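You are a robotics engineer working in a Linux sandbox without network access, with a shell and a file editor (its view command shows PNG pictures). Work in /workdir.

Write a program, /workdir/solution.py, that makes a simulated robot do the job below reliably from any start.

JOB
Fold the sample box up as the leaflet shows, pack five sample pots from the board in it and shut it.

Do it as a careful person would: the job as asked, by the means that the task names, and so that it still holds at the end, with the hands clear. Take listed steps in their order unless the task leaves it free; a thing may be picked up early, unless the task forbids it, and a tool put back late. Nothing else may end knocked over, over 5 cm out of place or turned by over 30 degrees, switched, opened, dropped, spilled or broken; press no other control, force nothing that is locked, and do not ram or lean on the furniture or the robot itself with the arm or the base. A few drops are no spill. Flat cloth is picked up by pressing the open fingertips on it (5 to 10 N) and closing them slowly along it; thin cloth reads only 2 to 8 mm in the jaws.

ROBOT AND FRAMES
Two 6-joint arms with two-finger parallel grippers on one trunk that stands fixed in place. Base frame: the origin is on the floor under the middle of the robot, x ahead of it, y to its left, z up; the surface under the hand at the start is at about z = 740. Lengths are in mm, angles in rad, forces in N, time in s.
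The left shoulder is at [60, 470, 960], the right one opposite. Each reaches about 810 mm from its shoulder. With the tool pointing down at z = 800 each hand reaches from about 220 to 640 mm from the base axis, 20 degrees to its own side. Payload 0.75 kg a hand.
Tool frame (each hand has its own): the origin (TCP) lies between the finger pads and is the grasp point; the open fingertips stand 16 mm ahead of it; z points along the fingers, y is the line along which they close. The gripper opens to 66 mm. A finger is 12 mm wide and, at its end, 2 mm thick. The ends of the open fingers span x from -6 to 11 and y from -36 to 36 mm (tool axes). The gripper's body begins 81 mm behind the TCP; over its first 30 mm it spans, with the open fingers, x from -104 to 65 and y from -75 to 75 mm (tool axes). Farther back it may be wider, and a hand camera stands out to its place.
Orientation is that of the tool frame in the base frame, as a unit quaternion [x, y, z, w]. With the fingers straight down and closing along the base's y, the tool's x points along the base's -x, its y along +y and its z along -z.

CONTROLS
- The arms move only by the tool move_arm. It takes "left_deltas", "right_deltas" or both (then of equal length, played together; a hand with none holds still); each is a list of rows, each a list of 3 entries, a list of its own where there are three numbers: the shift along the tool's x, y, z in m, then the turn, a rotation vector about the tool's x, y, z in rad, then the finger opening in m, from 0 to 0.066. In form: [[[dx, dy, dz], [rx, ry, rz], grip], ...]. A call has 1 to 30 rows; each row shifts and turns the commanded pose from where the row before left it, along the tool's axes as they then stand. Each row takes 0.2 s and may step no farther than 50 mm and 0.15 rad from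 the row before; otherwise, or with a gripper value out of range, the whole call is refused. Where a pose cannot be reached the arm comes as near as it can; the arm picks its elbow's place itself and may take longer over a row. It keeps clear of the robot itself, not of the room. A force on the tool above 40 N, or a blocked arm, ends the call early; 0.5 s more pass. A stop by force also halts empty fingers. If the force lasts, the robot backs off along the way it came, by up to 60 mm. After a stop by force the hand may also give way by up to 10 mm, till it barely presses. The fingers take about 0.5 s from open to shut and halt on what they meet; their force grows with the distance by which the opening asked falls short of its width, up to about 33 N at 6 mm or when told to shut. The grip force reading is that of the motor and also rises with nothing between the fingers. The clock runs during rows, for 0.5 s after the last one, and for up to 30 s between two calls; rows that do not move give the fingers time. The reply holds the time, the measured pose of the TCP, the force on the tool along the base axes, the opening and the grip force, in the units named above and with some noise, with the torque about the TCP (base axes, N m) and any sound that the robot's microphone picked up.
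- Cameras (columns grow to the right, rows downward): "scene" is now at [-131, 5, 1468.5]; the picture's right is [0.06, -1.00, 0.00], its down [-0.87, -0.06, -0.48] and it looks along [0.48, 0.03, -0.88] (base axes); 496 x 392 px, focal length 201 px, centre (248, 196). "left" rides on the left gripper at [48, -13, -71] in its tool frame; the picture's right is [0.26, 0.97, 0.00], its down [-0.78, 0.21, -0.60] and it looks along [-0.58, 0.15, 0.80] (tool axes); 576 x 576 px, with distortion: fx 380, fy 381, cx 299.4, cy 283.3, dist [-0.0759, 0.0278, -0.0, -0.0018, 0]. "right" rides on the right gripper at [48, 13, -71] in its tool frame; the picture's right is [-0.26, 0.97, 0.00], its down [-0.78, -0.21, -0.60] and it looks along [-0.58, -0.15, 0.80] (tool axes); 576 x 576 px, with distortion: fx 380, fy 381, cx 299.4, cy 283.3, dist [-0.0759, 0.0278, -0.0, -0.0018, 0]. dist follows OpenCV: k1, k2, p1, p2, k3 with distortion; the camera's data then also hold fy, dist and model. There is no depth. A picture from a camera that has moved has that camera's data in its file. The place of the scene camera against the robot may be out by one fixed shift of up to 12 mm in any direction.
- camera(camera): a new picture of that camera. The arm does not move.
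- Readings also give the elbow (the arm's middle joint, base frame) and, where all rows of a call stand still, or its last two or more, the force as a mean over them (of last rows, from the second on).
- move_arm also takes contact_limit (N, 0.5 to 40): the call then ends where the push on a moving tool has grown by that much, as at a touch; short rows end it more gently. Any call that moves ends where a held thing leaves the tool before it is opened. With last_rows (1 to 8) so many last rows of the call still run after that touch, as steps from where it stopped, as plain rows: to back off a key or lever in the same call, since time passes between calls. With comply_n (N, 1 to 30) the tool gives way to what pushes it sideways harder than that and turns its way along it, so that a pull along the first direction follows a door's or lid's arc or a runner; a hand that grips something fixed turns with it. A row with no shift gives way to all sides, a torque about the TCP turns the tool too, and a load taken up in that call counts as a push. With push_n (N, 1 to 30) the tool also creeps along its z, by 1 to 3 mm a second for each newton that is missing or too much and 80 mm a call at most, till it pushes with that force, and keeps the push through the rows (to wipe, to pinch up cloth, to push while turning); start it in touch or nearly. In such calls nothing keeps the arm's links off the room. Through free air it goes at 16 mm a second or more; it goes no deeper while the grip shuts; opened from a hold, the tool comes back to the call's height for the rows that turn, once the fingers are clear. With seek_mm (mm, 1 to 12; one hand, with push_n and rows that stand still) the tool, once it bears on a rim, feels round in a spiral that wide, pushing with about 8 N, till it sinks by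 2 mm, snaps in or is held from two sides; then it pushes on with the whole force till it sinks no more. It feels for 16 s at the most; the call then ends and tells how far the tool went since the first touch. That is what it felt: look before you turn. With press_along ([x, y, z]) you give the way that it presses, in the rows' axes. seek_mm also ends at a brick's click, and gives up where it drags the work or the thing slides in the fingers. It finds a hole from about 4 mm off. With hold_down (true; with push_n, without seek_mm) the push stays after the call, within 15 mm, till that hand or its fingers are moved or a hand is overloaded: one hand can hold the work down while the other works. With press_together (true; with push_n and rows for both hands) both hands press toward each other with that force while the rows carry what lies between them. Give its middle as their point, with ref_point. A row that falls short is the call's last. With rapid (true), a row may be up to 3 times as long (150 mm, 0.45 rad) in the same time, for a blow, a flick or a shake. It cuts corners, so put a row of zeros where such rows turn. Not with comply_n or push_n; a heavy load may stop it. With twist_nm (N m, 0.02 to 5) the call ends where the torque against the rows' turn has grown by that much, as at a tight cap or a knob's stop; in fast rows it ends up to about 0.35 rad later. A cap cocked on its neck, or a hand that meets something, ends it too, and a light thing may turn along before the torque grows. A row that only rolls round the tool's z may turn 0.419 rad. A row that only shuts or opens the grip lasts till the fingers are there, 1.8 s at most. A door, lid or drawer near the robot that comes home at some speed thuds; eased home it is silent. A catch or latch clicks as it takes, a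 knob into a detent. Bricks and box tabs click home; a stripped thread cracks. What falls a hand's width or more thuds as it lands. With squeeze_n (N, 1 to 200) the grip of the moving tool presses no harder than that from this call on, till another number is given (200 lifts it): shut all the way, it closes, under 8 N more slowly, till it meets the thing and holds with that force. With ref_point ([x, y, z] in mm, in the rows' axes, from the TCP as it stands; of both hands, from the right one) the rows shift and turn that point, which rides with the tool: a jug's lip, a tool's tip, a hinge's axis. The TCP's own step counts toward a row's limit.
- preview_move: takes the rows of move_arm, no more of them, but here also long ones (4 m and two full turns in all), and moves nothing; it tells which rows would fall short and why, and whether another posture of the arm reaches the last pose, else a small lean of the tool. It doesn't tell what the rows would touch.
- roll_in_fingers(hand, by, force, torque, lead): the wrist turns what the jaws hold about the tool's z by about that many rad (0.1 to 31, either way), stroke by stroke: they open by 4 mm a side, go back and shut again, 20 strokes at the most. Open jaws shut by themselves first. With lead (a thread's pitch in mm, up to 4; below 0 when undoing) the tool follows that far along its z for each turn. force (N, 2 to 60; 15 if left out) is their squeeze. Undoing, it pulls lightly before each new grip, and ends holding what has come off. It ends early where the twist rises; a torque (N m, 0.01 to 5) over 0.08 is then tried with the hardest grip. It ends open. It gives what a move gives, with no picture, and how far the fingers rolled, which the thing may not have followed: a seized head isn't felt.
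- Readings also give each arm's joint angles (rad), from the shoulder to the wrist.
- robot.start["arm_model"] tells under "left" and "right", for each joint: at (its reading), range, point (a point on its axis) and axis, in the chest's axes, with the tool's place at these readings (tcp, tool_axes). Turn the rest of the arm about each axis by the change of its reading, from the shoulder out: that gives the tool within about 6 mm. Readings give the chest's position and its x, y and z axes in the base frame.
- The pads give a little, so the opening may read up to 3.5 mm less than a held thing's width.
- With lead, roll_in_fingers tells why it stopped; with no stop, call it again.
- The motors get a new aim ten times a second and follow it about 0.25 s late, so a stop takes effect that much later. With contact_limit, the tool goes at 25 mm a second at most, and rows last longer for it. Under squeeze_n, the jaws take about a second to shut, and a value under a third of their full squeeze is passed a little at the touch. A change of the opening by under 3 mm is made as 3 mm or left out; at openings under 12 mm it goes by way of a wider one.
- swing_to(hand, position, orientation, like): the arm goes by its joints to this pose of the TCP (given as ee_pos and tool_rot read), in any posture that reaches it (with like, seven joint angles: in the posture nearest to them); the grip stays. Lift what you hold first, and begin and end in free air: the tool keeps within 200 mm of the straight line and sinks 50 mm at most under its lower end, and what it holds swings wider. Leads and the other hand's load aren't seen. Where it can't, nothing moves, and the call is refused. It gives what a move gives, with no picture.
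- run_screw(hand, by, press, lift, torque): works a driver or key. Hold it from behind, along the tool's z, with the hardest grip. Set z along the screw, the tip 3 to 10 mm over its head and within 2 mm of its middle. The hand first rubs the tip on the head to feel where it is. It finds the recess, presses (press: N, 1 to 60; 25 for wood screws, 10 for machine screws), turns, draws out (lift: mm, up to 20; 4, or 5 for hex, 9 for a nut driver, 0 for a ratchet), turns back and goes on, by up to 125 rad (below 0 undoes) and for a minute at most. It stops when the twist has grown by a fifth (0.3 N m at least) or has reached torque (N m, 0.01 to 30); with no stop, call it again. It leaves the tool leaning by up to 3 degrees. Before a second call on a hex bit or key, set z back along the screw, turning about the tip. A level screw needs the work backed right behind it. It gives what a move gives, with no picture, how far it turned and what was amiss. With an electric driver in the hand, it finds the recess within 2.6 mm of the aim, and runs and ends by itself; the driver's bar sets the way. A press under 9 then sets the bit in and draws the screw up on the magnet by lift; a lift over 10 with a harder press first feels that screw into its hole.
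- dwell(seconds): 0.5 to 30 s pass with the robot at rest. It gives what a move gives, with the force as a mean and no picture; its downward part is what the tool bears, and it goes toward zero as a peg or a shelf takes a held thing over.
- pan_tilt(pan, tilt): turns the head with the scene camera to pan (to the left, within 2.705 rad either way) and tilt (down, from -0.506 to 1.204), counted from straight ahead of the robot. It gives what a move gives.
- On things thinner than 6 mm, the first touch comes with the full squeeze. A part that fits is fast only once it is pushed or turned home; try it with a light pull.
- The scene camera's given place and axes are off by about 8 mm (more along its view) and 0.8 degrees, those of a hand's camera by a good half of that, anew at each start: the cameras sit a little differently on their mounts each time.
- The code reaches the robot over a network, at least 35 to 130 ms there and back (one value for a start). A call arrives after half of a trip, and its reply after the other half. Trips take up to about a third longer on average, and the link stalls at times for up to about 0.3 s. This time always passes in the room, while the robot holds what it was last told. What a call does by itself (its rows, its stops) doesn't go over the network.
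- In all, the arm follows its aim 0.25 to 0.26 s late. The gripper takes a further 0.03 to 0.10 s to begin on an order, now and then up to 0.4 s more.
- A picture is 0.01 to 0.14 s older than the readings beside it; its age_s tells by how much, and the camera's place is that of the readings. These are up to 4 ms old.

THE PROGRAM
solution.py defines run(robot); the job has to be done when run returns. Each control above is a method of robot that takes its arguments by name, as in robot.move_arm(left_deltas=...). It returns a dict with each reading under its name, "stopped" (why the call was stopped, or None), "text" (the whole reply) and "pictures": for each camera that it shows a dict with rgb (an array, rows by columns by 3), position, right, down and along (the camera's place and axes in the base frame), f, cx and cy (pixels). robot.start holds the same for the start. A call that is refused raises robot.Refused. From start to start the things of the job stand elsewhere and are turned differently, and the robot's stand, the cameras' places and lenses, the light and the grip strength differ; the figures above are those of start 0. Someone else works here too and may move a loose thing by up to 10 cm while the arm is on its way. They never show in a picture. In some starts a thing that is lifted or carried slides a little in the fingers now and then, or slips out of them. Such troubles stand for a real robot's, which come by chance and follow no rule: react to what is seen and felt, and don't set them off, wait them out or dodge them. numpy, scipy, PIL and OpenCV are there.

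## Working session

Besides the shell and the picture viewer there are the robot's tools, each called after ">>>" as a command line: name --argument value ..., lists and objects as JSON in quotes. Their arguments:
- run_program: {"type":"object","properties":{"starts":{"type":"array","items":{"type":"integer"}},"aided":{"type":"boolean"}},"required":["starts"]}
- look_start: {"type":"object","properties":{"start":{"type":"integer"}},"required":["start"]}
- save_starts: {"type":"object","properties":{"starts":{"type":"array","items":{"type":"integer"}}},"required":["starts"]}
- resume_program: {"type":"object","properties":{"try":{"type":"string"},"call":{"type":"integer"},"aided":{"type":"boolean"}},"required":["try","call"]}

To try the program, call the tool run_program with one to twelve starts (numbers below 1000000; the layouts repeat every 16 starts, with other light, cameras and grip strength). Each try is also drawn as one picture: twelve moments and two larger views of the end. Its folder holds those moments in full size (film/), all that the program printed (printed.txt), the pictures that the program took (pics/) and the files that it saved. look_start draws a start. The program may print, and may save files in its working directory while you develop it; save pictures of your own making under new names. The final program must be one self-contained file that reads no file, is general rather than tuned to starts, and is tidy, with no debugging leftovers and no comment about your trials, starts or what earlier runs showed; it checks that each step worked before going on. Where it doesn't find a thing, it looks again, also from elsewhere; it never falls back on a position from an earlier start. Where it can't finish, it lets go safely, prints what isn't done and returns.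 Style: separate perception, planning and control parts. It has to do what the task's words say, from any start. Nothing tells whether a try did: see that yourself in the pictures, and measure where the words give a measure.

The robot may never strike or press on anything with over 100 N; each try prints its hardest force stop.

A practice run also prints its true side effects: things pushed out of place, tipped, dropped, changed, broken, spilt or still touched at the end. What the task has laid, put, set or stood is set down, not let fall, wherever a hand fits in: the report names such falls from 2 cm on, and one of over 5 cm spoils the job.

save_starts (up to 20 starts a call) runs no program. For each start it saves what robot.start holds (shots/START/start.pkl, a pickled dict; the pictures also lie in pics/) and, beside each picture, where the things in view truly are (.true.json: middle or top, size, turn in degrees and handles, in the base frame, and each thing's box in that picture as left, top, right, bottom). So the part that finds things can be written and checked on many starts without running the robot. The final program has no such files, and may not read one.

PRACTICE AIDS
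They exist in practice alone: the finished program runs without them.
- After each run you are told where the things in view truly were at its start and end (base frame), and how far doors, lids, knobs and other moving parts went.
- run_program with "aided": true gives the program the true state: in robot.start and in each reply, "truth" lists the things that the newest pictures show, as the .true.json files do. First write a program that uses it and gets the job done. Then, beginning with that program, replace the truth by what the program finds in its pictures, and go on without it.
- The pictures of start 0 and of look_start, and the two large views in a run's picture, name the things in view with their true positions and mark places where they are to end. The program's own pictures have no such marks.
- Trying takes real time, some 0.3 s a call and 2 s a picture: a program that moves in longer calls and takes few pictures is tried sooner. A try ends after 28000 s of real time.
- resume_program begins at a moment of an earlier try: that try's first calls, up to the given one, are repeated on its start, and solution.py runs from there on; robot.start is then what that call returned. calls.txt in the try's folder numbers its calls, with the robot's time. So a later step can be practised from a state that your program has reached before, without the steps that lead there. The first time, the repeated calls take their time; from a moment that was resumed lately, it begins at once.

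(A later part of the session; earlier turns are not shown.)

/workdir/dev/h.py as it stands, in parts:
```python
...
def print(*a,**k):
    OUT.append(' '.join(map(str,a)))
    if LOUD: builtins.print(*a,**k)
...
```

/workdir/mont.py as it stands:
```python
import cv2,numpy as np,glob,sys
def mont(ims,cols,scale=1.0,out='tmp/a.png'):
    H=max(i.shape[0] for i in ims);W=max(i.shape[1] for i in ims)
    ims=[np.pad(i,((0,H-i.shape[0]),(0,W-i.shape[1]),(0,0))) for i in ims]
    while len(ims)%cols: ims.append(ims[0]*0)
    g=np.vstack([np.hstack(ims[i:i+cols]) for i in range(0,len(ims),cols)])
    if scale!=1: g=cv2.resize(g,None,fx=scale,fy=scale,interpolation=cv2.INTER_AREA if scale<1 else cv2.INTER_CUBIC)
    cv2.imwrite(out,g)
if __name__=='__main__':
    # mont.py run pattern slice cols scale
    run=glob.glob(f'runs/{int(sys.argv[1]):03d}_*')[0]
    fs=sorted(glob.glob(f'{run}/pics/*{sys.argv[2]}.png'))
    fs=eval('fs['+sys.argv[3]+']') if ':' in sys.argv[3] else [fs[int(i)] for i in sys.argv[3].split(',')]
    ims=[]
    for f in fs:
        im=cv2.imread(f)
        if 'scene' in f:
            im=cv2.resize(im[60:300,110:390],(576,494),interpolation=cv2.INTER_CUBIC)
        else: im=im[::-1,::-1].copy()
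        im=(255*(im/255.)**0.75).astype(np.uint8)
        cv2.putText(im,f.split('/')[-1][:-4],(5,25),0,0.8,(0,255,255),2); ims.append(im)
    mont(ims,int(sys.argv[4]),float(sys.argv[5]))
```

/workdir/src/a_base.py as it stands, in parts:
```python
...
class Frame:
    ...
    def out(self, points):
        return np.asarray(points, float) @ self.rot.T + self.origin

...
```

```bash
cd /workdir; cat src/b_vision.py
```

```text
# ======================================================================================================================
# Perception: models of the things are laid over the pictures and moved until their edges match
# ======================================================================================================================

# How the logarithms of red, green and blue rise from the surroundings into a thing; UNKNOWN takes any change.
CARD_TONE, BOARD_TONE, WHITE_TONE, UNKNOWN = np.array([[-1.2, 3.4, -1.2], [-3, 6.3, -3], [0, 0, 0.8], [0, 0, 0]])
ANY_TONES = np.array([[0, 1, 0], [-1, 2, -1], [1.5, 0, -1.5]], np.float32)
CLEAR_EDGE = 0.2
JOINT_DOUBT = np.radians([0.5, 1.2, 1.5, 2.0, 3.0, 2.0])
MOUNT_DOUBT = {'scene': (8, 8, 8, 0.8, 0.8, 0.8), 'left': (4, 4, 4, 0.3, 0.3, 0.3), 'right': (4, 4, 4, 0.3, 0.3, 0.3)}
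POSE_DOUBT = (0.8, 0.8, 0.8, 0.2, 0.2, 0.2)
SEARCHED = (440, 0), (250, 560)


@dataclass
class Calibration:
    """Where a camera is said to sit on its hand, and how the arm and the camera differ from what is said."""
    seat: Frame = None
    joints: np.ndarray = field(default_factory=lambda: np.zeros(6))
    shift: np.ndarray = field(default_factory=lambda: np.zeros(3))
    mount: np.ndarray = field(default_factory=lambda: np.zeros(6))


def read_pose(reading, hand):
    return np.array(reading[hand + '_ee_pos'], float), Rotation.from_quat(reading[hand + '_tool_rot']).as_matrix()


def read_joints(reading, hand):
    return solve_arm(hand, *read_pose(reading, hand))


def read_gap(reading, hand):
    return float(np.clip(reading[hand + '_finger_gap'], 0, FULL_GAP))


def read_camera(picture):
    axes = Rotation.from_matrix(np.column_stack([picture['right'], picture['down'], picture['along']]))
    return Frame(np.array(picture['position'], float), axes.as_matrix())


def first_calibrations(start):
    seats = {hand: Frame(*read_pose(start, hand)).inverse() @ read_camera(start['pictures'][hand]) for hand in HANDS}
    return {camera: Calibration(seats.get(camera)) for camera in ('scene',) + HANDS}


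class View:
    """One picture and the place of the camera that took it."""

    def __init__(self, camera, picture, reading, calibrations):
        self.camera, self.calibrations = camera, calibrations
        self.tones = np.log(cv2.GaussianBlur(picture['rgb'].astype(np.float32), (0, 0), 0.8) + 10)
        self.focal = np.array([picture['f'], picture.get('fy', picture['f'])])
        self.centre = np.array([picture['cx'], picture['cy']])
        self.distortion = np.array(picture.get('dist', np.zeros(5)), float)
        self.joints = {hand: read_joints(reading, hand) for hand in HANDS}
        self.gaps = {hand: read_gap(reading, hand) for hand in HANDS}
        self.mounted = calibrations[camera].seat or read_camera(picture)
        if camera in HANDS:
            tool = read_camera(picture) @ self.mounted.inverse()
            self.joints[camera] = solve_arm(camera, tool.origin, tool.rot)
        self.nudge = np.zeros(6)
        self.blind = self.find_blind()

    def carrier(self):
        """The true frame of the hand that carries the camera."""
        if self.camera not in HANDS:
            return Frame.flat(0, 0, 0)
        calibration = self.calibrations[self.camera]
        arm = Arm(self.camera, self.joints[self.camera] + calibration.joints)
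        return Frame(arm.tcp + calibration.shift, arm.rot) @ Frame.of_step(self.nudge)

    def frame(self):
        return self.carrier() @ self.mounted @ Frame.of_step(self.calibrations[self.camera].mount)

    def project(self, points):
        """Pixels of points given in the camera's frame."""
        flat = points[..., :2] / np.maximum(points[..., 2:], 1)
        x, y = flat[..., 0], flat[..., 1]
        k1, k2, p1, p2, _ = self.distortion
        r2 = np.minimum(x * x + y * y, 2.5)
        skew = np.stack([2 * p1 * x * y + p2 * (r2 + 2 * x * x), p1 * (r2 + 2 * y * y) + 2 * p2 * x * y], -1)
        return (flat * (1 + k1 * r2 + k2 * r2 * r2)[..., None] + skew) * self.focal + self.centre

    def rays(self, pixels):
        matrix = np.array([[self.focal[0], 0, self.centre[0]], [0, self.focal[1], self.centre[1]], Z])
        flat = cv2.undistortPoints(np.asarray(pixels, float).reshape(-1, 1, 2), matrix, self.distortion)[:, 0]
        return unit(vectors(*flat.T, 1)) @ self.frame().rot.T

    def find_blind(self, cell=4):
        """The pixels in which the robot itself, or the rim of the picture, is in the way."""
        rows, columns = self.tones.shape[:2]
        grid = np.stack(np.meshgrid(np.arange(cell / 2, columns, cell), np.arange(cell / 2, rows, cell)), -1)
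        eye, rays = self.frame().origin, self.rays(grid)
        blind = PLINTH.hides(eye, eye + 1500 * rays, 6)
        for hand in HANDS:
            if hand == self.camera:
                centres, radii = self.carrier().out(hand_balls(self.gaps[hand])) - eye, HAND_BALLS[:, 3] + 3
                centres, radii = centres[BALL_SIDES != 0], radii[BALL_SIDES != 0]
            else:
                arm = Arm(hand, self.joints[hand] + self.calibrations[hand].joints)
                centres, radii = arm.balls(self.gaps[hand]) - eye, BALL_RADII + 8
            ahead = np.maximum(rays @ centres.T, 0)
            blind |= ((centres ** 2).sum(-1) - ahead ** 2 < radii ** 2).any(-1)
        blind = cv2.resize(blind.reshape(grid.shape[:2]).astype(np.uint8), (columns, rows), interpolation=0)
        return np.pad(blind[3:-3, 3:-3], 3, constant_values=1) > 0

    def index(self, pixels):
        rows, columns = self.blind.shape
        return (np.clip(pixels[..., 1] + 0.5, 0, rows - 1).astype(int),
                np.clip(pixels[..., 0] + 0.5, 0, columns - 1).astype(int))

    def match(self, inner, outer, tone):
        """For each row of pairs of points in the camera's frame, how well the pairs lie across edges."""
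        inner, outer = self.index(self.project(inner)), self.index(self.project(outer))
        strength = edge_strength(self.tones[inner] - self.tones[outer], tone) / CLEAR_EDGE
        return (np.clip(strength - 0.4, -0.4, 1) * ~(self.blind[inner] | self.blind[outer])).mean(-1)


def edge_strength(change, tone):
    strength = (change * tone).sum(-1)
    return strength if tone.any(-1).all() else np.where(tone.any(-1), strength, np.linalg.norm(change @ ANY_TONES.T, axis=-1))


@dataclass
class Edges:
    """Points on the edges of a thing, each with the way along and out of the edge, its tone and the part it is on."""
    points: np.ndarray
    along: np.ndarray
    outward: np.ndarray
    tone: np.ndarray
    part: np.ndarray

    @staticmethod
    def of_outline(corners, step, tone, part=0, closed=True):
        """For corners that run counterclockwise round a flat face."""
        corners = np.asarray(corners, float)
        ends = np.roll(corners, -1, axis=0)
        normal = unit(np.cross(corners - corners[0], ends - corners[0]).sum(0))
        points, along = [], []
        for a, b in zip(corners, ends if closed else ends[:-1]):
            count = int(np.linalg.norm(b - a) / step + 0.3)
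            points += [a + (b - a) * (i + 0.5) / count for i in range(count)]
            along += [unit(b - a)] * count
        return Edges(np.array(points), np.array(along), np.cross(along, normal), np.tile(tone, (len(points), 1)),
                     np.full(len(points), part))

    def __len__(self):
        return len(self.points)

    def __add__(self, other):
        return Edges(*(np.concatenate(pair) for pair in zip(vars(self).values(), vars(other).values())))

    def __getitem__(self, chosen):
        return Edges(*(part[chosen] for part in vars(self).values()))

    def placed(self, frames):
        origins, rots = np.array([f.origin for f in frames])[self.part], np.array([f.rot for f in frames])[self.part]
        return Edges(rotate(rots, self.points) + origins, rotate(rots, self.along), rotate(rots, self.outward),
                     self.tone, np.zeros_like(self.part))


class Shape:
    """A rigid thing on the table, with the numbers that place it: x, y and yaw."""

    def __init__(self, values, outline=None):
        self.values, self.outline = np.array(values, float), outline

    def frames(self, view):
        return [on_table(self.values[:3])]

    def edges(self, view):
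        return self.outline


def trace_blank():
    """The edges of all panels, and for each point on a crease the number of the panel that turns about it."""
    def rectangle(xs, ys):
        return vectors(np.take(sorted(xs), (0, 1, 1, 0)), np.take(sorted(ys), (0, 0, 1, 1)), CARD)

    names, traced, creases = list(PANELS), [], []
    for number, (name, panel) in enumerate(PANELS.items()):
        corners = vectors(*panel.outline.T, CARD)
        if cv2.contourArea(panel.outline.astype(np.float32), oriented=True) < 0:
            corners = corners[::-1]
        edges = Edges.of_outline(corners, 5, CARD_TONE, number)
        crease = np.zeros(len(edges), int)
        for other, neighbour in enumerate(PANELS.values()):
            beyond = (edges.points + 1.2 * edges.outward)[:, :2]
            meets = [cv2.pointPolygonTest(neighbour.outline.astype(np.float32), tuple(p), False) > 0 for p in beyond]
            if other != number:
                crease[meets] = max(number, other)
        if name == 'inner wall':
            on_tab = (np.abs(np.abs(edges.points[:, 0]) - np.mean(TAB_SPAN)) < np.ptp(TAB_SPAN) / 2)
            edges.points[on_tab & (edges.outward[:, 1] < -0.9), 1] -= TAB_LENGTH
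        traced.append(edges)
        creases.append(crease)
    for side in (-1, 1):
        slot = Edges.of_outline(rectangle(np.multiply(side, SLOT_SPAN), SLOT_ROW), 4, -CARD_TONE, names.index('base'))
        traced.append(slot)
        creases.append(np.zeros(len(slot), int))
    return sum(traced[1:], traced[0]), np.concatenate(creases)


BLANK_EDGES, BLANK_CREASES = trace_blank()


class BoxShape(Shape):
    """The box, with the angle of every panel after its place. Panels in doubt, and what hangs on them, are left out."""

    def __init__(self, box, in_doubt=()):
        super().__init__(np.r_[box.place, list(box.angles.values())])
        self.shown = np.array([not set(lineage(name)) & set(in_doubt) for name in PANELS])

    @property
    def box(self):
        return Box(*self.values[:3], dict(zip(list(PANELS)[1:], self.values[3:])))

    def frames(self, view):
        return list(self.box.panel_frames().values())

    def edges(self, view):
        frames, eye = self.frames(view), view.frame().origin
        angles = np.r_[90.0, self.values[3:]]
        marked = (np.abs(angles[BLANK_CREASES]) > 30) & self.shown[BLANK_CREASES] & self.shown[BLANK_EDGES.part]
        edges, creased = BLANK_EDGES[marked], BLANK_CREASES[marked] > 0
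        raised = np.array([frame.rot[2, 2] < 0.97 or frame.out(PANELS[name].frame.origin)[2] > TABLE_Z + 8
                           for name, frame in zip(PANELS, frames)])[edges.part]
        edges.tone[raised | creased] = UNKNOWN
        edges.points[raised, 2] = CARD / 2
        placed = edges.placed(frames)
        near = placed.points + 5 * unit(eye - placed.points)
        hidden = [solid.hides(eye, near) & (edges.part != part)
                  for part, solid in enumerate(self.box.solids().values()) if self.shown[part]]
        return edges[~np.any(hidden, axis=0)]


class PotShape(Shape):
    """A pot, placed by x, y, an idle yaw and the height of its foot over the table."""

    def frames(self, view):
        return [Frame.flat(*self.values[:2], 0, TABLE_Z + self.values[3])]

    def edges(self, view):
        circle = np.linspace(0, 360, 36, endpoint=False)
        outward = vectors(cosd(circle), sind(circle), 0)
        rim = Edges(POT_RADIUS * outward + POT_HEIGHT * Z, np.cross(Z, outward), outward,
                    np.tile(WHITE_TONE, (len(circle), 1)), np.zeros(len(circle), int))
        rim.points[outward @ self.frames(view)[0].into(view.frame().origin) > POT_RADIUS, 2] -= POT_LID
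        return rim


class Fingers(Shape):
    """The two open fingers of the hand that carries the camera."""

    def frames(self, view):
        return [view.carrier()]

    def edges(self, view):
        lines = []
        for side in (-1, 1):
            inner, outer = vectors([-1.14, 9.12], side * (view.gaps[view.camera] / 2 - 0.18), TIP_AHEAD)
            corners = [inner + vectors(-10.2, 2.4 * side, -30), inner, outer, outer + vectors(5, 10.7 * side, -25)]
            lines.append(Edges.of_outline(corners, 1.6, UNKNOWN, closed=False))
        return lines[0] + lines[1]


class Sighting:
    """One thing in one view: where its edges should show, and where edges do show nearby."""

    def __init__(self, view, shape, screens=()):
        self.view, self.shape, self.screens = view, shape, screens

    def visible(self):
        edges = self.shape.edges(self.view)
        points, frame = edges.placed(self.shape.frames(self.view)).points, self.view.frame()
        local = frame.into(points)
        seen = local[:, 2] > 20
        if not isinstance(self.shape, Fingers):
            seen &= ~self.view.blind[self.view.index(self.view.project(local))]
        for solid in self.screens:
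            seen &= ~solid.hides(frame.origin, points)
        return edges[seen]

    def pixels(self, offset=0.0):
        points = self.edges.placed(self.shape.frames(self.view)).points
        return self.view.project(self.view.frame().into(points + offset))

    def measure(self, reach):
        self.edges = self.visible()
        placed, pixels = self.edges.placed(self.shape.frames(self.view)), self.pixels()
        self.normals = unit(self.pixels(placed.along) - pixels)[:, ::-1] * (1, -1)
        self.normals *= np.sign(((self.pixels(placed.outward) - pixels) * self.normals).sum(-1) + 1e-9)[:, None]
        self.found, self.weights = pixels, np.zeros(len(pixels))
        if not len(pixels):
            return
        steps = np.arange(-reach - 1.5, reach + 1.6, 0.5)
        line = (pixels[:, None] + steps[:, None] * self.normals[:, None]).astype(np.float32)
        tones = cv2.remap(self.view.tones, line, None, cv2.INTER_LINEAR, borderMode=cv2.BORDER_REPLICATE)
        strength, steps = edge_strength(tones[:, :-4] - tones[:, 4:], self.edges.tone[:, None]), steps[2:-2]
        best = np.argmax((strength * np.exp(-0.5 * (steps / reach) ** 2))[:, 1:-1], axis=1) + 1
        before, peak, after = (strength[np.arange(len(best)), best + k] for k in (-1, 0, 1))
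        between = np.clip((before - after) / np.minimum(before + after - 2 * peak, -1e-6) / 2, -1, 1)
        self.found = pixels + (steps[best] + between / 2)[:, None] * self.normals
        self.weights = np.clip(2 * peak / CLEAR_EDGE - 0.3, 0, 1)

    def misses(self):
        return ((self.found - self.pixels()) * self.normals).sum(-1)

    def agreement(self):
        """For each visible point of an edge, how far the picture bears it out."""
        self.measure(4)
        return self.weights * (np.abs(self.misses()) < 2.2)


def adjust(sightings, unknowns, reaches):
    """Changes the unknowns, given as (values, expected values, doubts), until the models' edges lie on the pictures'."""
    free = [(values, i, mean, doubt) for values, means, doubts in unknowns
            for i, (mean, doubt) in enumerate(zip(np.broadcast_to(means, len(values)).tolist(), doubts)) if doubt > 0]
    for reach in reaches:
        for sighting in sightings:
            sighting.measure(reach)
        misses, weights = np.concatenate([s.misses() for s in sightings]), np.concatenate([s.weights for s in sightings])
        slopes = np.zeros((len(misses), len(free)))
        for column, (values, i, _, doubt) in enumerate(free):
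            values[i] += doubt / 100
            slopes[:, column] = 100 * (misses - np.concatenate([s.misses() for s in sightings]))
            values[i] -= doubt / 100
        astray, step = np.array([(mean - values[i]) / doubt for values, i, mean, doubt in free]), np.zeros(len(free))
        for _ in range(8):
            trust = slopes.T * weights / (1 + ((misses - slopes @ step) / (reach / 4)) ** 2) / 4
            step = np.linalg.solve(trust @ slopes + np.eye(len(free)), trust @ misses + astray)
        for (values, i, _, doubt), change in zip(free, step):
            values[i] += change * doubt


def grid(*axes):
    return np.stack(np.meshgrid(*axes, indexing='ij'), -1).reshape(-1, len(axes))


def around(middle, reach, step):
    return middle + step * np.arange(-round(reach / step), round(reach / step) + 1)


def rate_places(view, shape, places, slack, count=110):
    """How well the picture shows the thing at each of many places (x, y, yaw), give or take the slack."""
    edges = shape.edges(view).placed(shape.frames(view))
    edges = edges[np.unique(np.linspace(0, len(edges) - 1, count).astype(int))]
    home, camera = on_table(shape.values[:3]), view.frame()
    pairs = [home.into(edges.points + way * slack * edges.outward) for way in (-1, 1)]
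    ratings = []
    for some in np.array_split(places, len(places) // 2000 + 1):
        rots, origins = np.swapaxes(turn(2, some[:, 2]), 1, 2), vectors(some[:, :1], some[:, 1:2], TABLE_Z)
        ratings.append(view.match(*(camera.into(points @ rots + origins) for points in pairs), edges.tone))
    return np.concatenate(ratings)


def search(view, shape, places, step, yaw_step):
    """Puts the thing at the best of these places, which lie a step apart; tells how well it shows there."""
    ratings = rate_places(view, shape, places, step)
    best = places[np.argsort(ratings)[-40:]]
    finer = (best[:, None] + grid(*[around(0, s / 2, s / 4) for s in (step, step, yaw_step)])).reshape(-1, 3)
    ratings = rate_places(view, shape, finer, max(step / 2, 3.0), 300)
    shape.values[:3] = finer[np.argmax(ratings)]
    return ratings.max()


def align(view, shape, reach):
    """Turns a hand's view by up to so many degrees, till the thing shows where it is held to be."""
    edges = Sighting(view, shape).visible().placed(shape.frames(view))
    camera, hand = view.frame(), view.carrier()
    turns = grid(around(0, reach, 0.8), around(0, reach, 0.8), around(0, reach, 2.0))
    rots = Rotation.from_rotvec(turns, degrees=True).as_matrix()
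    slack = 0.014 * np.linalg.norm(edges.points - camera.origin, axis=1, keepdims=True)
    ratings = view.match(*(camera.into(edges.points + way * slack * edges.outward) @ rots for way in (-1, 1)), edges.tone)
    rot = view.mounted.rot @ rots[np.argmax(ratings)] @ view.mounted.rot.T
    pivot = hand.into(camera.origin)
    view.nudge[:] = np.r_[pivot - rot @ pivot, np.degrees(to_rotvec(rot))]
    view.blind = view.find_blind()


def match_view(view, shape, screens):
    """Finds how far a hand is from where it reads, from a thing of known place; tells how well the thing then shows."""
    align(view, shape, 7)
    sighting = Sighting(view, shape, screens)
    adjust([sighting], [(view.nudge, 0, (25, 25, 25, 4, 4, 4))], (12, 8, 5, 3))
    return sighting.agreement().mean()


def find_mount(view):
    """From the sight of its own fingers, finds where a hand's camera sits."""
    fingers, mount = Fingers([]), view.calibrations[view.camera].mount
    sighting = Sighting(view, fingers)
    mount[:] = 0
    sighting.measure(1)
    shifts = grid(around(0, 13, 1), around(0, 12, 1), around(0, 14, 2))
    pixels = view.project(view.mounted.into(sighting.edges.points) - shifts[:, None])
    tones = cv2.GaussianBlur(view.tones, (0, 0), 1.5)
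    change = tones[view.index(pixels - 3 * sighting.normals)] - tones[view.index(pixels + 3 * sighting.normals)]
    mount[:3] = shifts[np.argmax(np.minimum(edge_strength(change, UNKNOWN), 0.4).mean(-1))]
    adjust([sighting], [(mount, 0, MOUNT_DOUBT[view.camera])], (8, 5, 3))
    return sighting.agreement().mean()


def calibrate(views, shape):
    """Finds the errors of the arms and cameras, together with the place of the box, from several views of it."""
    calibrations, sightings = views[0].calibrations, [Sighting(view, shape) for view in views]
    unknowns = [(shape.values, shape.values, (30, 30, 10))]
    for camera in sorted({view.camera for view in views}):
        unknowns.append((calibrations[camera].mount, 0, MOUNT_DOUBT[camera]))
        if camera in HANDS:
            unknowns += [(calibrations[camera].joints, 0, JOINT_DOUBT), (calibrations[camera].shift, 0, (1.5, 1.5, 1.5))]
    for view in views:
        if view.camera in HANDS:
            sightings.append(Sighting(view, Fingers([])))
            unknowns.append((view.nudge, 0, POSE_DOUBT))
    adjust(sightings, unknowns, (5, 4, 3))
    return [s.agreement().mean() for s in sightings]


def find_blank(view):
    shape = BoxShape(Box(400, 0, 0))
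    search(view, shape, grid(np.arange(190, 680, 14.0), np.arange(-480, 560, 14.0), np.arange(-180, 180, 6.0)), 14, 6)
    sighting = Sighting(view, shape)
    adjust([sighting], [(shape.values, shape.values, (30, 30, 10))], (3, 2))
    return shape if sighting.agreement().sum() > 130 else None


def find_pots(view, middle, reach, foot, least=0.45):
    """The pots that stand at this height near a place, the clearest first."""
    eye = view.frame().origin
    step = max(2.0, np.linalg.norm(eye - vectors(*middle, TABLE_Z)) / 250)
    places = grid(around(middle[0], reach[0], step), around(middle[1], reach[1], step), [0.0])
    ratings = rate_places(view, PotShape([*middle, 0, foot]), places, 2 + step / 2)
    pots = []
    while ratings.max() > least and len(pots) < 2 * POT_COUNT:
        pot = PotShape([*places[np.argmax(ratings)], foot])
        adjust([Sighting(view, pot)], [(pot.values, pot.values, (5, 5))], (4, 3))
        ratings[np.linalg.norm(places[:, :2] - pot.values[:2], axis=1) < 1.7 * POT_RADIUS] = -1
        pots.append(vectors(*pot.values[:2], TABLE_Z + foot))
    return pots


def board_shape(place):
    corners = vectors(*(np.array([(-1, -1), (1, -1), (1, 1), (-1, 1)]) * BOARD_HALF[:2]).T, 2 * BOARD_HALF[2])
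    return Shape(place, Edges.of_outline(corners, 5, BOARD_TONE))


def find_board(view, pots):
    middle = np.median(pots, axis=0)
    shape = board_shape([*middle[:2], 0])
    places = grid(around(middle[0], 60, 6), around(middle[1], 60, 6), np.arange(0, 180, 3.0))
    inside = np.abs(rotate(turn(2, -places[:, 2:]), np.array(pots) - vectors(places[:, :1], places[:, 1:2], 0)))
    carried = (inside[..., :2] < np.array(BOARD_HALF[:2]) - POT_RADIUS / 2).all(-1).sum(-1)
    search(view, shape, places[carried == carried.max()], 6, 3)
    adjust([Sighting(view, shape, map(pot_solid, pots))], [(shape.values, shape.values, (4, 4, 2))], (2,))
    return shape.values


def refind_board(view, place):
    """The board stays where it was unless it shows clearly better somewhere near."""
    shape = board_shape(place)
    before = search(view, shape, np.array([place]), 6, 3)
    after = search(view, shape, grid(around(place[0], 114, 6), around(place[1], 114, 6), around(place[2], 30, 3)), 6, 3)
    return shape.values if after > before + 0.1 else place


def find_leaflet(view):
    """The place of the leaflet, which faces the robot, or None."""
    shape = Shape([600, 400, -90], Edges.of_outline(LEAFLET_SHEET, 8, WHITE_TONE))
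    places = grid(np.arange(300, 950, 16.0), np.arange(-800, 800, 16.0), np.arange(-150, -29, 5.0))
    if search(view, shape, places, 16, 5) < 0.4:
        return None
    adjust([Sighting(view, shape)], [(shape.values, shape.values, (10, 10, 4))], (3, 2))
    return shape.values


def find_world(view, box):
    """The things around the blank, or None if the pots on their board do not show."""
    pots = find_pots(view, *SEARCHED, 2 * BOARD_HALF[2], 0.5)[:POT_COUNT]
    return World(box, find_board(view, pots), find_leaflet(view), pots) if len(pots) > 2 else None


def fit_box(view, box, screens, reaches=(12, 8, 5, 3), in_doubt=()):
    """Fits a box that is nearly right to a view, and tells how well the view bears it out, from 0 to 1."""
    shape = BoxShape(box, in_doubt)
    sighting = Sighting(view, shape, screens)
    doubts = [6, 6, 2] + [4 * (angle > 10) for angle in box.angles.values()]
    adjust([sighting], [(shape.values, shape.values.copy(), doubts), (view.nudge, 0, POSE_DOUBT)], reaches)
    agreement = sighting.agreement()
    weights = 1 + sighting.edges.tone.any(-1)
    return shape.box, (weights * agreement).sum() / (weights.sum() + 20)


def find_box(view, box, screens, reach, sweep, in_doubt=()):
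    """Looks for the box, in the shape that it is held to have, within so many mm and degrees of its last place."""
    shape = BoxShape(box, in_doubt)
    step = np.linalg.norm(view.frame().origin - box.frame.origin) / 60
    yaw_step = step / 2.5
    search(view, shape, grid(around(box.x, reach, step), around(box.y, reach, step), around(box.yaw, sweep, yaw_step)), step, yaw_step)
    return fit_box(view, shape.box, screens, (6, 4, 3), in_doubt)


def find_angles(sights, screens, in_doubt):
    """The angles of the panels in doubt, from views that are each given with the box as it was found in them.

    Each panel hangs on the one before it. The first two are looked for together."""
    def support(angles):
        total = 0.0
        for view, box in sights:
            sighting = Sighting(view, BoxShape(box.bent(angles), in_doubt[len(angles):]), screens)
            agreement = sighting.agreement()
            total += (agreement[np.array([in_doubt[0] in lineage(name) for name in PANELS])[sighting.edges.part]] - 0.6).sum()
        return total

    found = {}
    for names in filter(None, (in_doubt[:2], in_doubt[2:])):
        tried = grid(*(np.arange(0, 112, min(2.0 + len(names), 300 / PANELS[name].length)) for name in names))
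        found = max(({**found, **dict(zip(names, angles))} for angles in tried), key=support)
    return found
```

```bash
cd /workdir; ls runs/108_start47/pics/*.png | sed 's/.*\///' | awk -F_ '$1>520 && $1<625' | tr '\n' ' '; sed -n '524,530p;544,552p' runs/108_start47/calls.txt | cut -c1-200
```

```text
522_left.png 536_left.png 539_left.png 542_scene.png 544_scene.png 548_right.png 557_right.png 562_left.png 569_left.png 573_left.png 580_right.png 589_left.png 592_left.png 595_scene.png 599_right.png 608_right.png 614_left.png 622_left.png 524 1351.5 s move_arm
525 1356.2 s move_arm
526 1357.1 s swing_to
527 1358.2 s dwell
528 1358.3 s camera
529 1359.9 s move_arm
530 1364.0 s move_arm
544 1399.6 s move_arm
545 1400.5 s swing_to
546 1401.8 s dwell
547 1401.9 s camera
548 1403.4 s move_arm
549 1406.1 s move_arm
550 1407.8 s move_arm
551 1410.5 s move_arm
552 1411.4 s swing_to
```

```bash
cd /workdir; python - <<'EOF'
import cv2,numpy as np
d='runs/108_start47/pics/'
ims=[cv2.resize(cv2.imread(d+n),(450,450)) for n in ('580_right.png','599_right.png','608_right.png','614_left.png','595_scene.png','622_left.png')]
cv2.imwrite('tmp/a.png',np.vstack([np.hstack(ims[:3]),np.hstack(ims[3:])]))
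EOF
```

```text
(no output)
```

View /workdir/tmp/a.png

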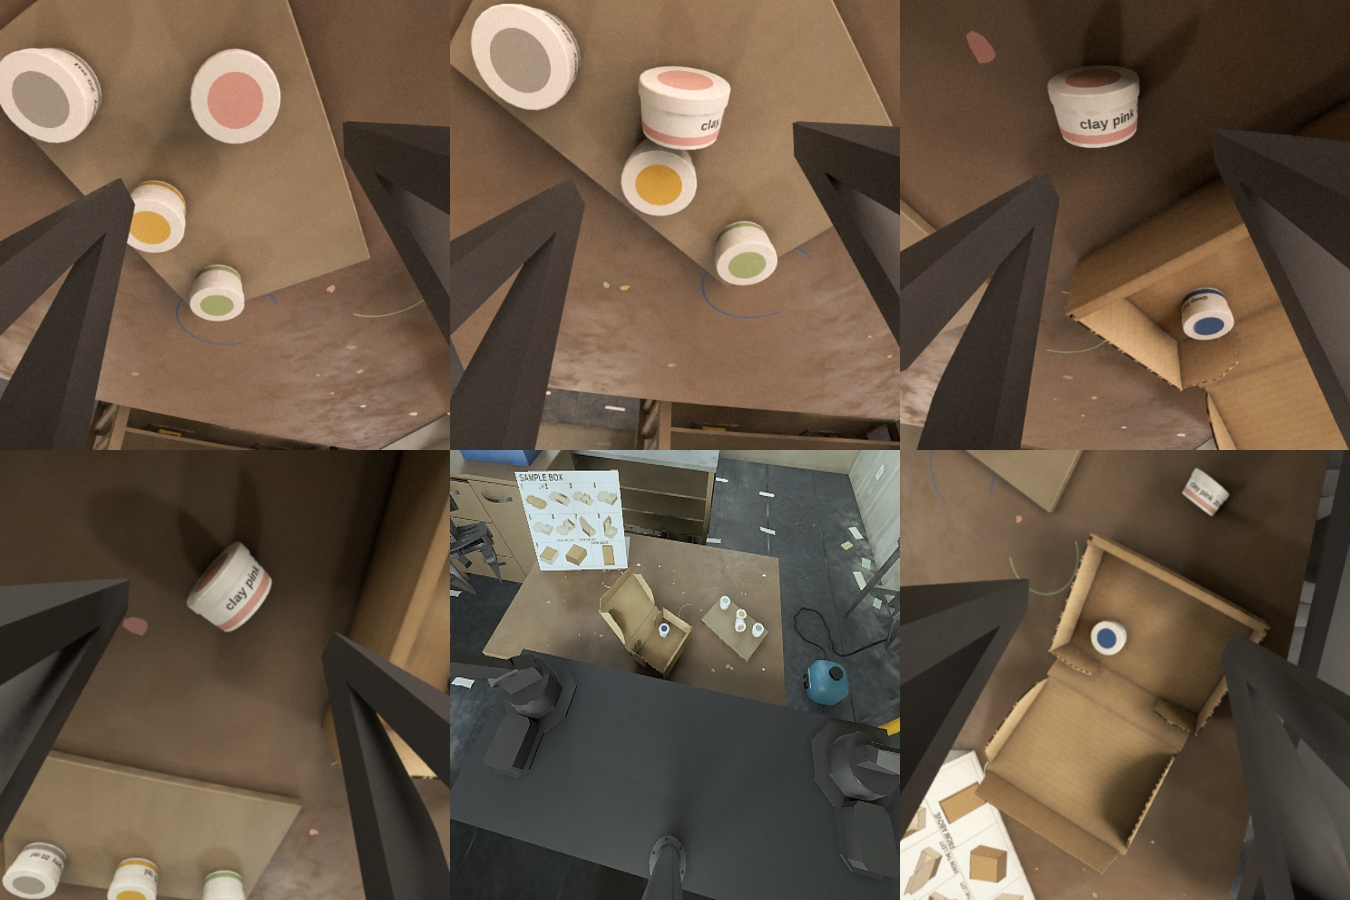

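```bash
cd /workdir; python - <<'EOF'
import glob,re
for f in sorted(glob.glob('runs/*/out.txt')):
    t=open(f).read()
    st=[tuple(map(float,m.split()[:2])) for m in re.findall(r'stands \[([^\]]*)\]',t)]
    if not st: continue
    g=re.findall(r'the pot is not ([\d.]+)',t);s=re.findall(r'the pot has sl ([\d.]+)',t)
    print(f.split('/')[1],len(st),'max stand err %.1f'%max((a*a+b*b)**.5 for a,b in st),'odd grips',[x for x in g+s if not 37<float(x)<41.5][:4],set(re.findall(r'TROUBLE ([^|]*pot[^|]*)',t)), len(re.findall('left the tool',t)))
EOF
```

```text
074_start7 7 max stand err 7.5 odd grips [] set() 0
086_start12 6 max stand err 5.7 odd grips [] set() 0
089_start1 9 max stand err 4.7 odd grips [] set() 0
099_start12 9 max stand err 5.6 odd grips [] set() 0
099_start8 2 max stand err 3.3 odd grips [] set() 0
104_start0 10 max stand err 4.2 odd grips [] set() 0
104_start3 4 max stand err 12.7 odd grips [] {'no pot is in sight and in reach ', 'a pot is not where it was '} 0
104_start4 9 max stand err 3.8 odd grips [] set() 0
104_start8 7 max stand err 4.0 odd grips [] set() 0
104_start9 7 max stand err 4.3 odd grips [] set() 0
107_start17 9 max stand err 6.9 odd grips ['0.0'] {'the pot is not between the fingers '} 1
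107_start19 7 max stand err 3.1 odd grips [] set() 1
107_start21 7 max stand err 4.3 odd grips [] set() 2
107_start22 8 max stand err 5.4 odd grips [] set() 0
107_start23 7 max stand err 1.8 odd grips [] set() 1
107_start26 8 max stand err 3.8 odd grips [] set() 4
107_start27 8 max stand err 8.1 odd grips [] set() 2
107_start28 8 max stand err 6.0 odd grips [] set() 1
107_start30 7 max stand err 12.7 odd grips [] set() 1
107_start31 9 max stand err 3.6 odd grips [] set() 0
108_start32 9 max stand err 3.1 odd grips [] set() 0
108_start34 10 max stand err 4.3 odd grips [] set() 0
108_start35 7 max stand err 3.9 odd grips ['0.0'] {'the pot is not between the fingers '} 1
108_start36 9 max stand err 4.1 odd grips [] set() 0
108_start37 4 max stand err 1.8 odd grips [] {'no pot is in sight and in reach '} 0
108_start39 7 max stand err 4.2 odd grips [] set() 0
108_start41 7 max stand err 2.2 odd grips [] set() 0
108_start45 3 max stand err 3.2 odd grips [] {'no pot is in sight and in reach '} 0
108_start46 7 max stand err 5.2 odd grips [] set() 0
108_start47 3 max stand err 16.5 odd grips ['0.0', '42.2', '25.4', '24.8'] {'the pot is not between the fingers '} 0
```

```bash
cd /workdir; for r in 107_start30 104_start3 107_start27 107_start17; do echo == $r; grep -E -A6 "^  carry" runs/$r/out.txt | grep -E "carry|pot \[|pot is not|has sl|stands|STOP" | awk '{sub(/\|.*/,""); printf "%s", $0; if ($1=="stands") print ""}' | sed 's/  */ /g' | cut -c1-220; done; grep -h "left the tool" runs/10[78]*/out.txt | cut -c1-150 | head -20
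```

```text
== 107_start30
 carry left [287. -93. 749.] [418. 156. 743.] 15 lean 12.0 pot [-0.5 -0.9 0. ] the pot is not 40.0 the pot has sl 40.0 stands [0.5 7.6 0. ] 
 carry left [370. -81. 749.] [436. 106. 743.] 8 lean 24.0 pot [ 1.7 -2.4 0. ] the pot is not 40.5 the pot has sl 40.5 stands [-1.9 2.4 0. ] 
 carry left [455. -69. 749.] [320. 123. 743.] 9 lean 34.0 pot [-1.7 -0.4 0. ] the pot is not 40.2 the pot has sl 40.2 stands [-9.7 3.7 0. ] 
 carry right [ 340. -166. 749.] [345. -75. 749.] 14 lean 0.0 pot [ 0.3 -0. 0. ] the pot is not 40.5 the pot has sl 40.5 stands [0.8 1.9 0. ] 
 carry left [346. -73. 749.] [378. 113. 743.] 14 lean 12.0 pot [0.4 0.2 0. ] the pot is not 39.2 the pot has sl 39.2 stands [-9. 9. 0.] 
 carry right [ 423. -154. 749.] [345. -75. 749.] 14 lean 0.0 pot [ 0.8 -0.3 0. ] the pot is not 40.0 the pot has sl 40.0 stands [-0.9 1.3 0. ] 
 carry left [344. -74. 749.] [340. 70. 743.] 14 lean 12.0 pot [ 0.4 -0.1 0. ] the pot is not 38.1 the pot has sl 38.1 stands [-3.6 -3.8 0. ] 
== 104_start3
 carry left [ 267. -114. 749.] [398. 155. 743.] 12 lean 24.0 pot [-3.8 2.6 0. ] the pot is not 38.8 the pot has sl 38.8 stands [-5.2 -1. 0. ] 
 carry right [ 206. -182. 749.] [351. 123. 743.] 6 lean 34.0 TROUBLE a pot is not where it was carry left [233. -34. 749.] [404. 101. 743.] 13 lean 12.0 pot [-2.6 2.2 0. ] the pot is not 38.1 the pot has sl 38.1 stands [
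 carry right [197. -94. 749.] [292. 144. 743.] -6 lean 34.0 pot [0.1 0.6 0. ] the pot is not 40.2 the pot has sl 40.2 stands [ 0.5 -0.7 0. ] 
 carry left [315. 341. 740.] [370. 108. 743.] 4 lean 34.0 carry left [345. 335. 740.] [370. 108. 743.] 4 lean 34.0 TROUBLE a pot is not where it was carry left [470. 53. 740.] [370. 108. 743.] 5 lean 0.0 TROUBLE a pot is
 carry left [487. 140. 740.] [332. 126. 743.] 19 lean 0.0 TROUBLE a pot is not where it was carry left [428. 65. 740.] [333. 127. 743.] 2 lean 0.0 TROUBLE a pot is not where it was File "solution.py", line 2616, in carry
== 107_start27
 carry left [ 313. -109. 749.] [371. 157. 743.] 12 lean 24.0 pot [-4.9 1.8 0. ] the pot is not 40.3 the pot has sl 40.3 stands [2.7 6.1 0. ] 
 carry right [ 238. -162. 749.] [318. 133. 743.] 9 lean 34.0 pot [-3.4 8.1 0. ] the pot is not 37.8 the pot has sl 37.8 stands [-1.4 -7.8 0. ] 
 carry right [ 387. -147. 749.] [270. 0. 740.] 18 lean 0.0 pot [0.9 1.8 0. ] the pot is not 39.2 the pot has sl 39.2 stands [-1.3 -1.6 0. ] 
 carry left [269. -2. 740.] [269. 168. 743.] 18 lean 0.0 pot [-2.4 -0.3 0. ] the pot is not 39.2 the pot has sl 39.2 stands [2.1 0.1 0. ] 
 carry right [ 315. -200. 749.] [270. 0. 740.] 14 lean 0.0 pot [-0.4 2.7 0. ] the pot is not 39.2 the pot has sl 39.2 stands [-0.9 -1.4 0. ] 
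 carry left [269. -1. 740.] [367. 105. 743.] 14 lean 12.0 pot [-0. -0.9 0. ] the pot is not 38.6 the pot has sl 38.6 stands [-2.7 5.1 0. ] 
 carry right [ 389. -238. 749.] [270. 0. 740.] 8 lean 0.0 pot [1.8 1.5 0. ] the pot is not 39.2 the pot has sl 39.2 stands [ 0.9 -0.8 0. ] 
 carry left [271. -1. 740.] [262. 109. 743.] 8 lean 12.0 pot [-2.1 -0.5 0. ] the pot is not 38.6 the pot has sl 38.6 stands [5.2 6.2 0. ] 
== 107_start17
 carry left [ 326. -141. 749.] [308. 154. 743.] 9 lean 34.0 pot [-3.4 -0.6 0. ] the pot is not 40.0 the pot has sl 40.0 stands [2. 6.2 0. ] 
 carry right [ 279. -212. 749.] [338. 105. 743.] 12 lean 24.0 pot [-5. 1.9 0. ] the pot is not 40.2 the pot has sl 40.2 stands [ 2.5 -1. 0. ] 
 carry right [ 415. -152. 749.] [270. -25. 740.] 16 lean 0.0 pot [-3.8 -1.4 0. ] the pot is not 39.8 the pot has sl 39.8 stands [ 0.4 -1.4 0. ] 
 carry left [270. -26. 740.] [396. 100. 743.] 16 lean 12.0 pot [-0.3 0.9 0. ] the pot is not 0.0 TROUBLE the pot is not between the fingers carry right [ 231. -101. 740.] [270. -25. 740.] 15 lean 12.0 pot [-1.4 5.5 0. ] 
 carry left [269. -22. 740.] [396. 100. 743.] 16 lean 12.0 pot [-0.4 -0.6 0. ] the pot is not 39.0 the pot has sl 39.0 stands [0.6 4.7 0. ] 
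 carry right [ 369. -222. 749.] [270. -25. 740.] 16 lean 0.0 pot [-6. 0.1 0. ] the pot is not 39.8 the pot has sl 40.0 stands [ 0.6 -1.6 0. ] 
 carry left [271. -27. 740.] [278. 109. 743.] 15 lean 12.0 pot [0. 0.6 0. ] the pot is not 39.0 the pot has sl 39.0 stands [3.3 6.1 0. ] 
 carry right [ 320. -294. 749.] [270. -25. 740.] 16 lean 0.0 pot [-6.7 1.7 0. ] the pot is not 39.4 the pot has sl 39.4 stands [1.2 1.4 0. ] 
 carry left [271. -24. 740.] [367. 53. 743.] 16 lean 12.0 pot [-0.1 0.7 0. ] the pot is not 39.6 the pot has sl 39.6 stands [-0.2 1.8 0. ] 
   STOP 636 move_arm stopped in row 4 (right hand): the held thing left the tool; the commanded pose is now the
   STOP 711 move_arm stopped in row 4 (right hand): the held thing left the tool; the commanded pose is now the
   STOP 509 move_arm stopped in row 5 (left hand): the held thing left the tool; the commanded pose is now the 
   TROUBLE the left hand was stopped: stopped in row 5 (left hand): the held thing left the tool; the commanded pose is now the measured one | 386,107
   STOP 557 move_arm stopped in row 3 (right hand): the held thing left the tool; the commanded pose is now the
   STOP 360 move_arm stopped in row 30 (left hand): the held thing left the tool; the commanded pose is now the
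   STOP 432 move_arm stopped in row 30 (left hand): the held thing left the tool; the commanded pose is now the
   STOP 433 move_arm stopped in row 1 (left hand): the held thing left the tool; the commanded pose is now the 
   STOP 725 move_arm stopped in row 3 (right hand): the held thing left the tool; the commanded pose is now the
   STOP 284 move_arm stopped in row 18 (left hand): the held thing left the tool; the commanded pose is now the
   STOP 752 move_arm stopped in row 5 (right hand): the held thing left the tool; the commanded pose is now the
   STOP 327 move_arm stopped in row 1 (left hand): the held thing left the tool; the commanded pose is now the 
   STOP 589 move_arm stopped in row 4 (right hand): the held thing left the tool; the commanded pose is now the
   STOP 262 move_arm stopped in row 18 (left hand): the held thing left the tool; the commanded pose is now the
```

```bash
cd /workdir; cat tmp/v1.py; cat tmp/v2.py; for s in 45 35 43 34 37 46 47 32 36 40 41 39; do grep -B3 "^== back wall" runs/108_start$s/out.txt | grep -E "fit|seen" | cut -c1-150; done
```

```text
exec(open('solution.py').read())
import sys
def L(run): return [loads(b) for b in pickle.load(open(glob.glob(f'runs/{run}/looks.pkl')[0],'rb'))]
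D=('back wall','lid','lid flap')
def test(run,ns):
    ls=[l for l in L(run) if l['n'] in ns and l['reach']]
    sights=[]
    for l in ls:
        v=unpackview(l['views'][0]);w=l['world'].at(l['truth'].place+[-6,0,0]).bent(SHUT)
        cover=[w.box.solids()['lid']]
        out=[]
        for scr in ([],cover):
            b,sh=find_box(v,w.box,w.screens()+scr,54,24,D);out.append(f'{sh:.2f} {b.place-l["truth"].place}')
        builtins.print(run,l['n'],out,'pots',len([p for p in find_pots(v,b.frame.origin[:2],(100,100),CARD) if w.in_box(p)]))
        if sh>.55: sights.append((v,b))
    t=time.time()
    for ss in [sights[:3],sights[2:]] if len(sights)>1 else [sights]:
        builtins.print('   ',len(ss),find_angles(ss,w.screens(),('lid',)),find_angles(ss,w.screens(),D),[l['truth'].angles[k] for k in D],round(time.time()-t))
test('089_start1',range(603,609));test('099_start12',range(617,622))
exec(open('solution.py').read())
from mont import mont
def L(run): return [loads(b) for b in pickle.load(open(f'runs/{run}/looks.pkl','rb'))]
l=L('089_start1')[-1];v=unpackview(l['views'][0]);w=l['world']
b,sh=find_box(v,w.box,w.screens(),54,24);builtins.print(sh,b.angles)
ims=[]
def draw(v,box):
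    im=np.clip(np.exp(v.tones)-10,0,255).astype(np.uint8)[...,::-1].copy();im=cv2.resize(im,None,fx=2,fy=2)
    if box:
        s=Sighting(v,BoxShape(box),w.screens());a=s.agreement()
        for p,x in zip(s.pixels(),a): cv2.circle(im,tuple((2*p+.5).astype(int)),2,(0,255*x,255*(1-x)),-1)
    return im[200:900,200:1000]
mont([draw(v,None),draw(v,b)],2)
for ang in range(56,96,2):
    s=Sighting(v,BoxShape(b.bent({'lid':ang})),w.screens());a=s.agreement();m=np.array(['lid' in lineage(n) for n in PANELS])[s.edges.part]
    builtins.print(ang,m.sum(),a[m].sum().round(),len(a),a.sum().round(),(a-.6).sum().round())
   fit 534 l 54 0.73 [-0.8 -2.9 -0.1] WT:+6 IW:-10 RLW:+17 LF:+8
   seen 40.0 4.3 | 326,147,3 RS:89 RBE:85 BW:42 LID:0 RLW:91 LF:58 LBE:86
   fit 483 l 54 0.81 [5.9 0.  0.1] WT:+8 IW:-11
   seen 40.0 0.0 | 329,137,6 RBE:85 BW:42 LID:0 RLW:92 LF:60 LBE:88
   fit 466 l 54 0.71 [ 3.7 -6.  -0. ] WT:+8 IW:-11 LF:+10
   seen 100.0 82.6 | 322,111,-126 BW:41 LID:0 LBE:87
   fit 499 l 54 0.70 [-4.4  1.  -1. ] RFE:+8 IW:-8 RLW:+18
   seen 44.0 0.0 | 322,149,8 RBE:85 BW:42 LID:0 RLW:92 LBE:86
   fit 456 r 54 0.77 [-0.8  0.1  0.2] WT:+7 IW:-7 LF:-6
   seen 44.0 0.0 | 509,-9,-148 RBE:86 BW:41 LID:2 LBE:85
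   fit 484 l 54 0.82 [0.6 0.4 0.5] WT:+6 IW:-12 LLW:+11
   seen 36.0 6.5 | 373,118,-36 BW:41 LID:-0 LF:62
   fit 485 l 54 0.72 [-4.9  0.3 -0.4] WT:+6 IW:-6 RLW:+18
   seen 44.0 0.0 | 339,136,-23 RBE:85 BW:42 LID:0 RLW:90 LF:61 LBE:85
   fit 440 l 54 0.66 [ 5.2 -0.7 -0.1] WT:+7 IW:-9 LF:+9 LLW:+10
   seen 36.0 4.3 | 389,112,-35 RBE:85 BW:39 LID:0 LF:59 LBE:84
   fit 456 r 54 0.67 [ 7.6  3.  -0.4] WT:+9 IW:-8 LF:+7 LLW:+10
   seen 40.0 4.3 | 375,-9,-17 RBE:86 BW:42 LID:0 LLW:88
   fit 479 l 54 0.79 [-0.9  0.8  0.1] WT:+8 IW:-9 LF:+12
   seen 96.0 73.9 | 326,122,-51 RBE:87 BW:39 LID:0 LF:54 LLW:90
   fit 466 l 54 0.78 [-0.1 -1.2  0.9] WT:+8 IW:-10 LF:+6
   seen 40.0 2.2 | 336,136,-33 BW:41 LID:0 LF:60 LBE:86
   fit 470 l 54 0.78 [-3.7  2.   0.9] WT:+6 IW:-10
   seen 40.0 4.3 | 339,155,-2 RBE:85 BW:42 LID:0 RLW:92 LF:59 LBE:86
```

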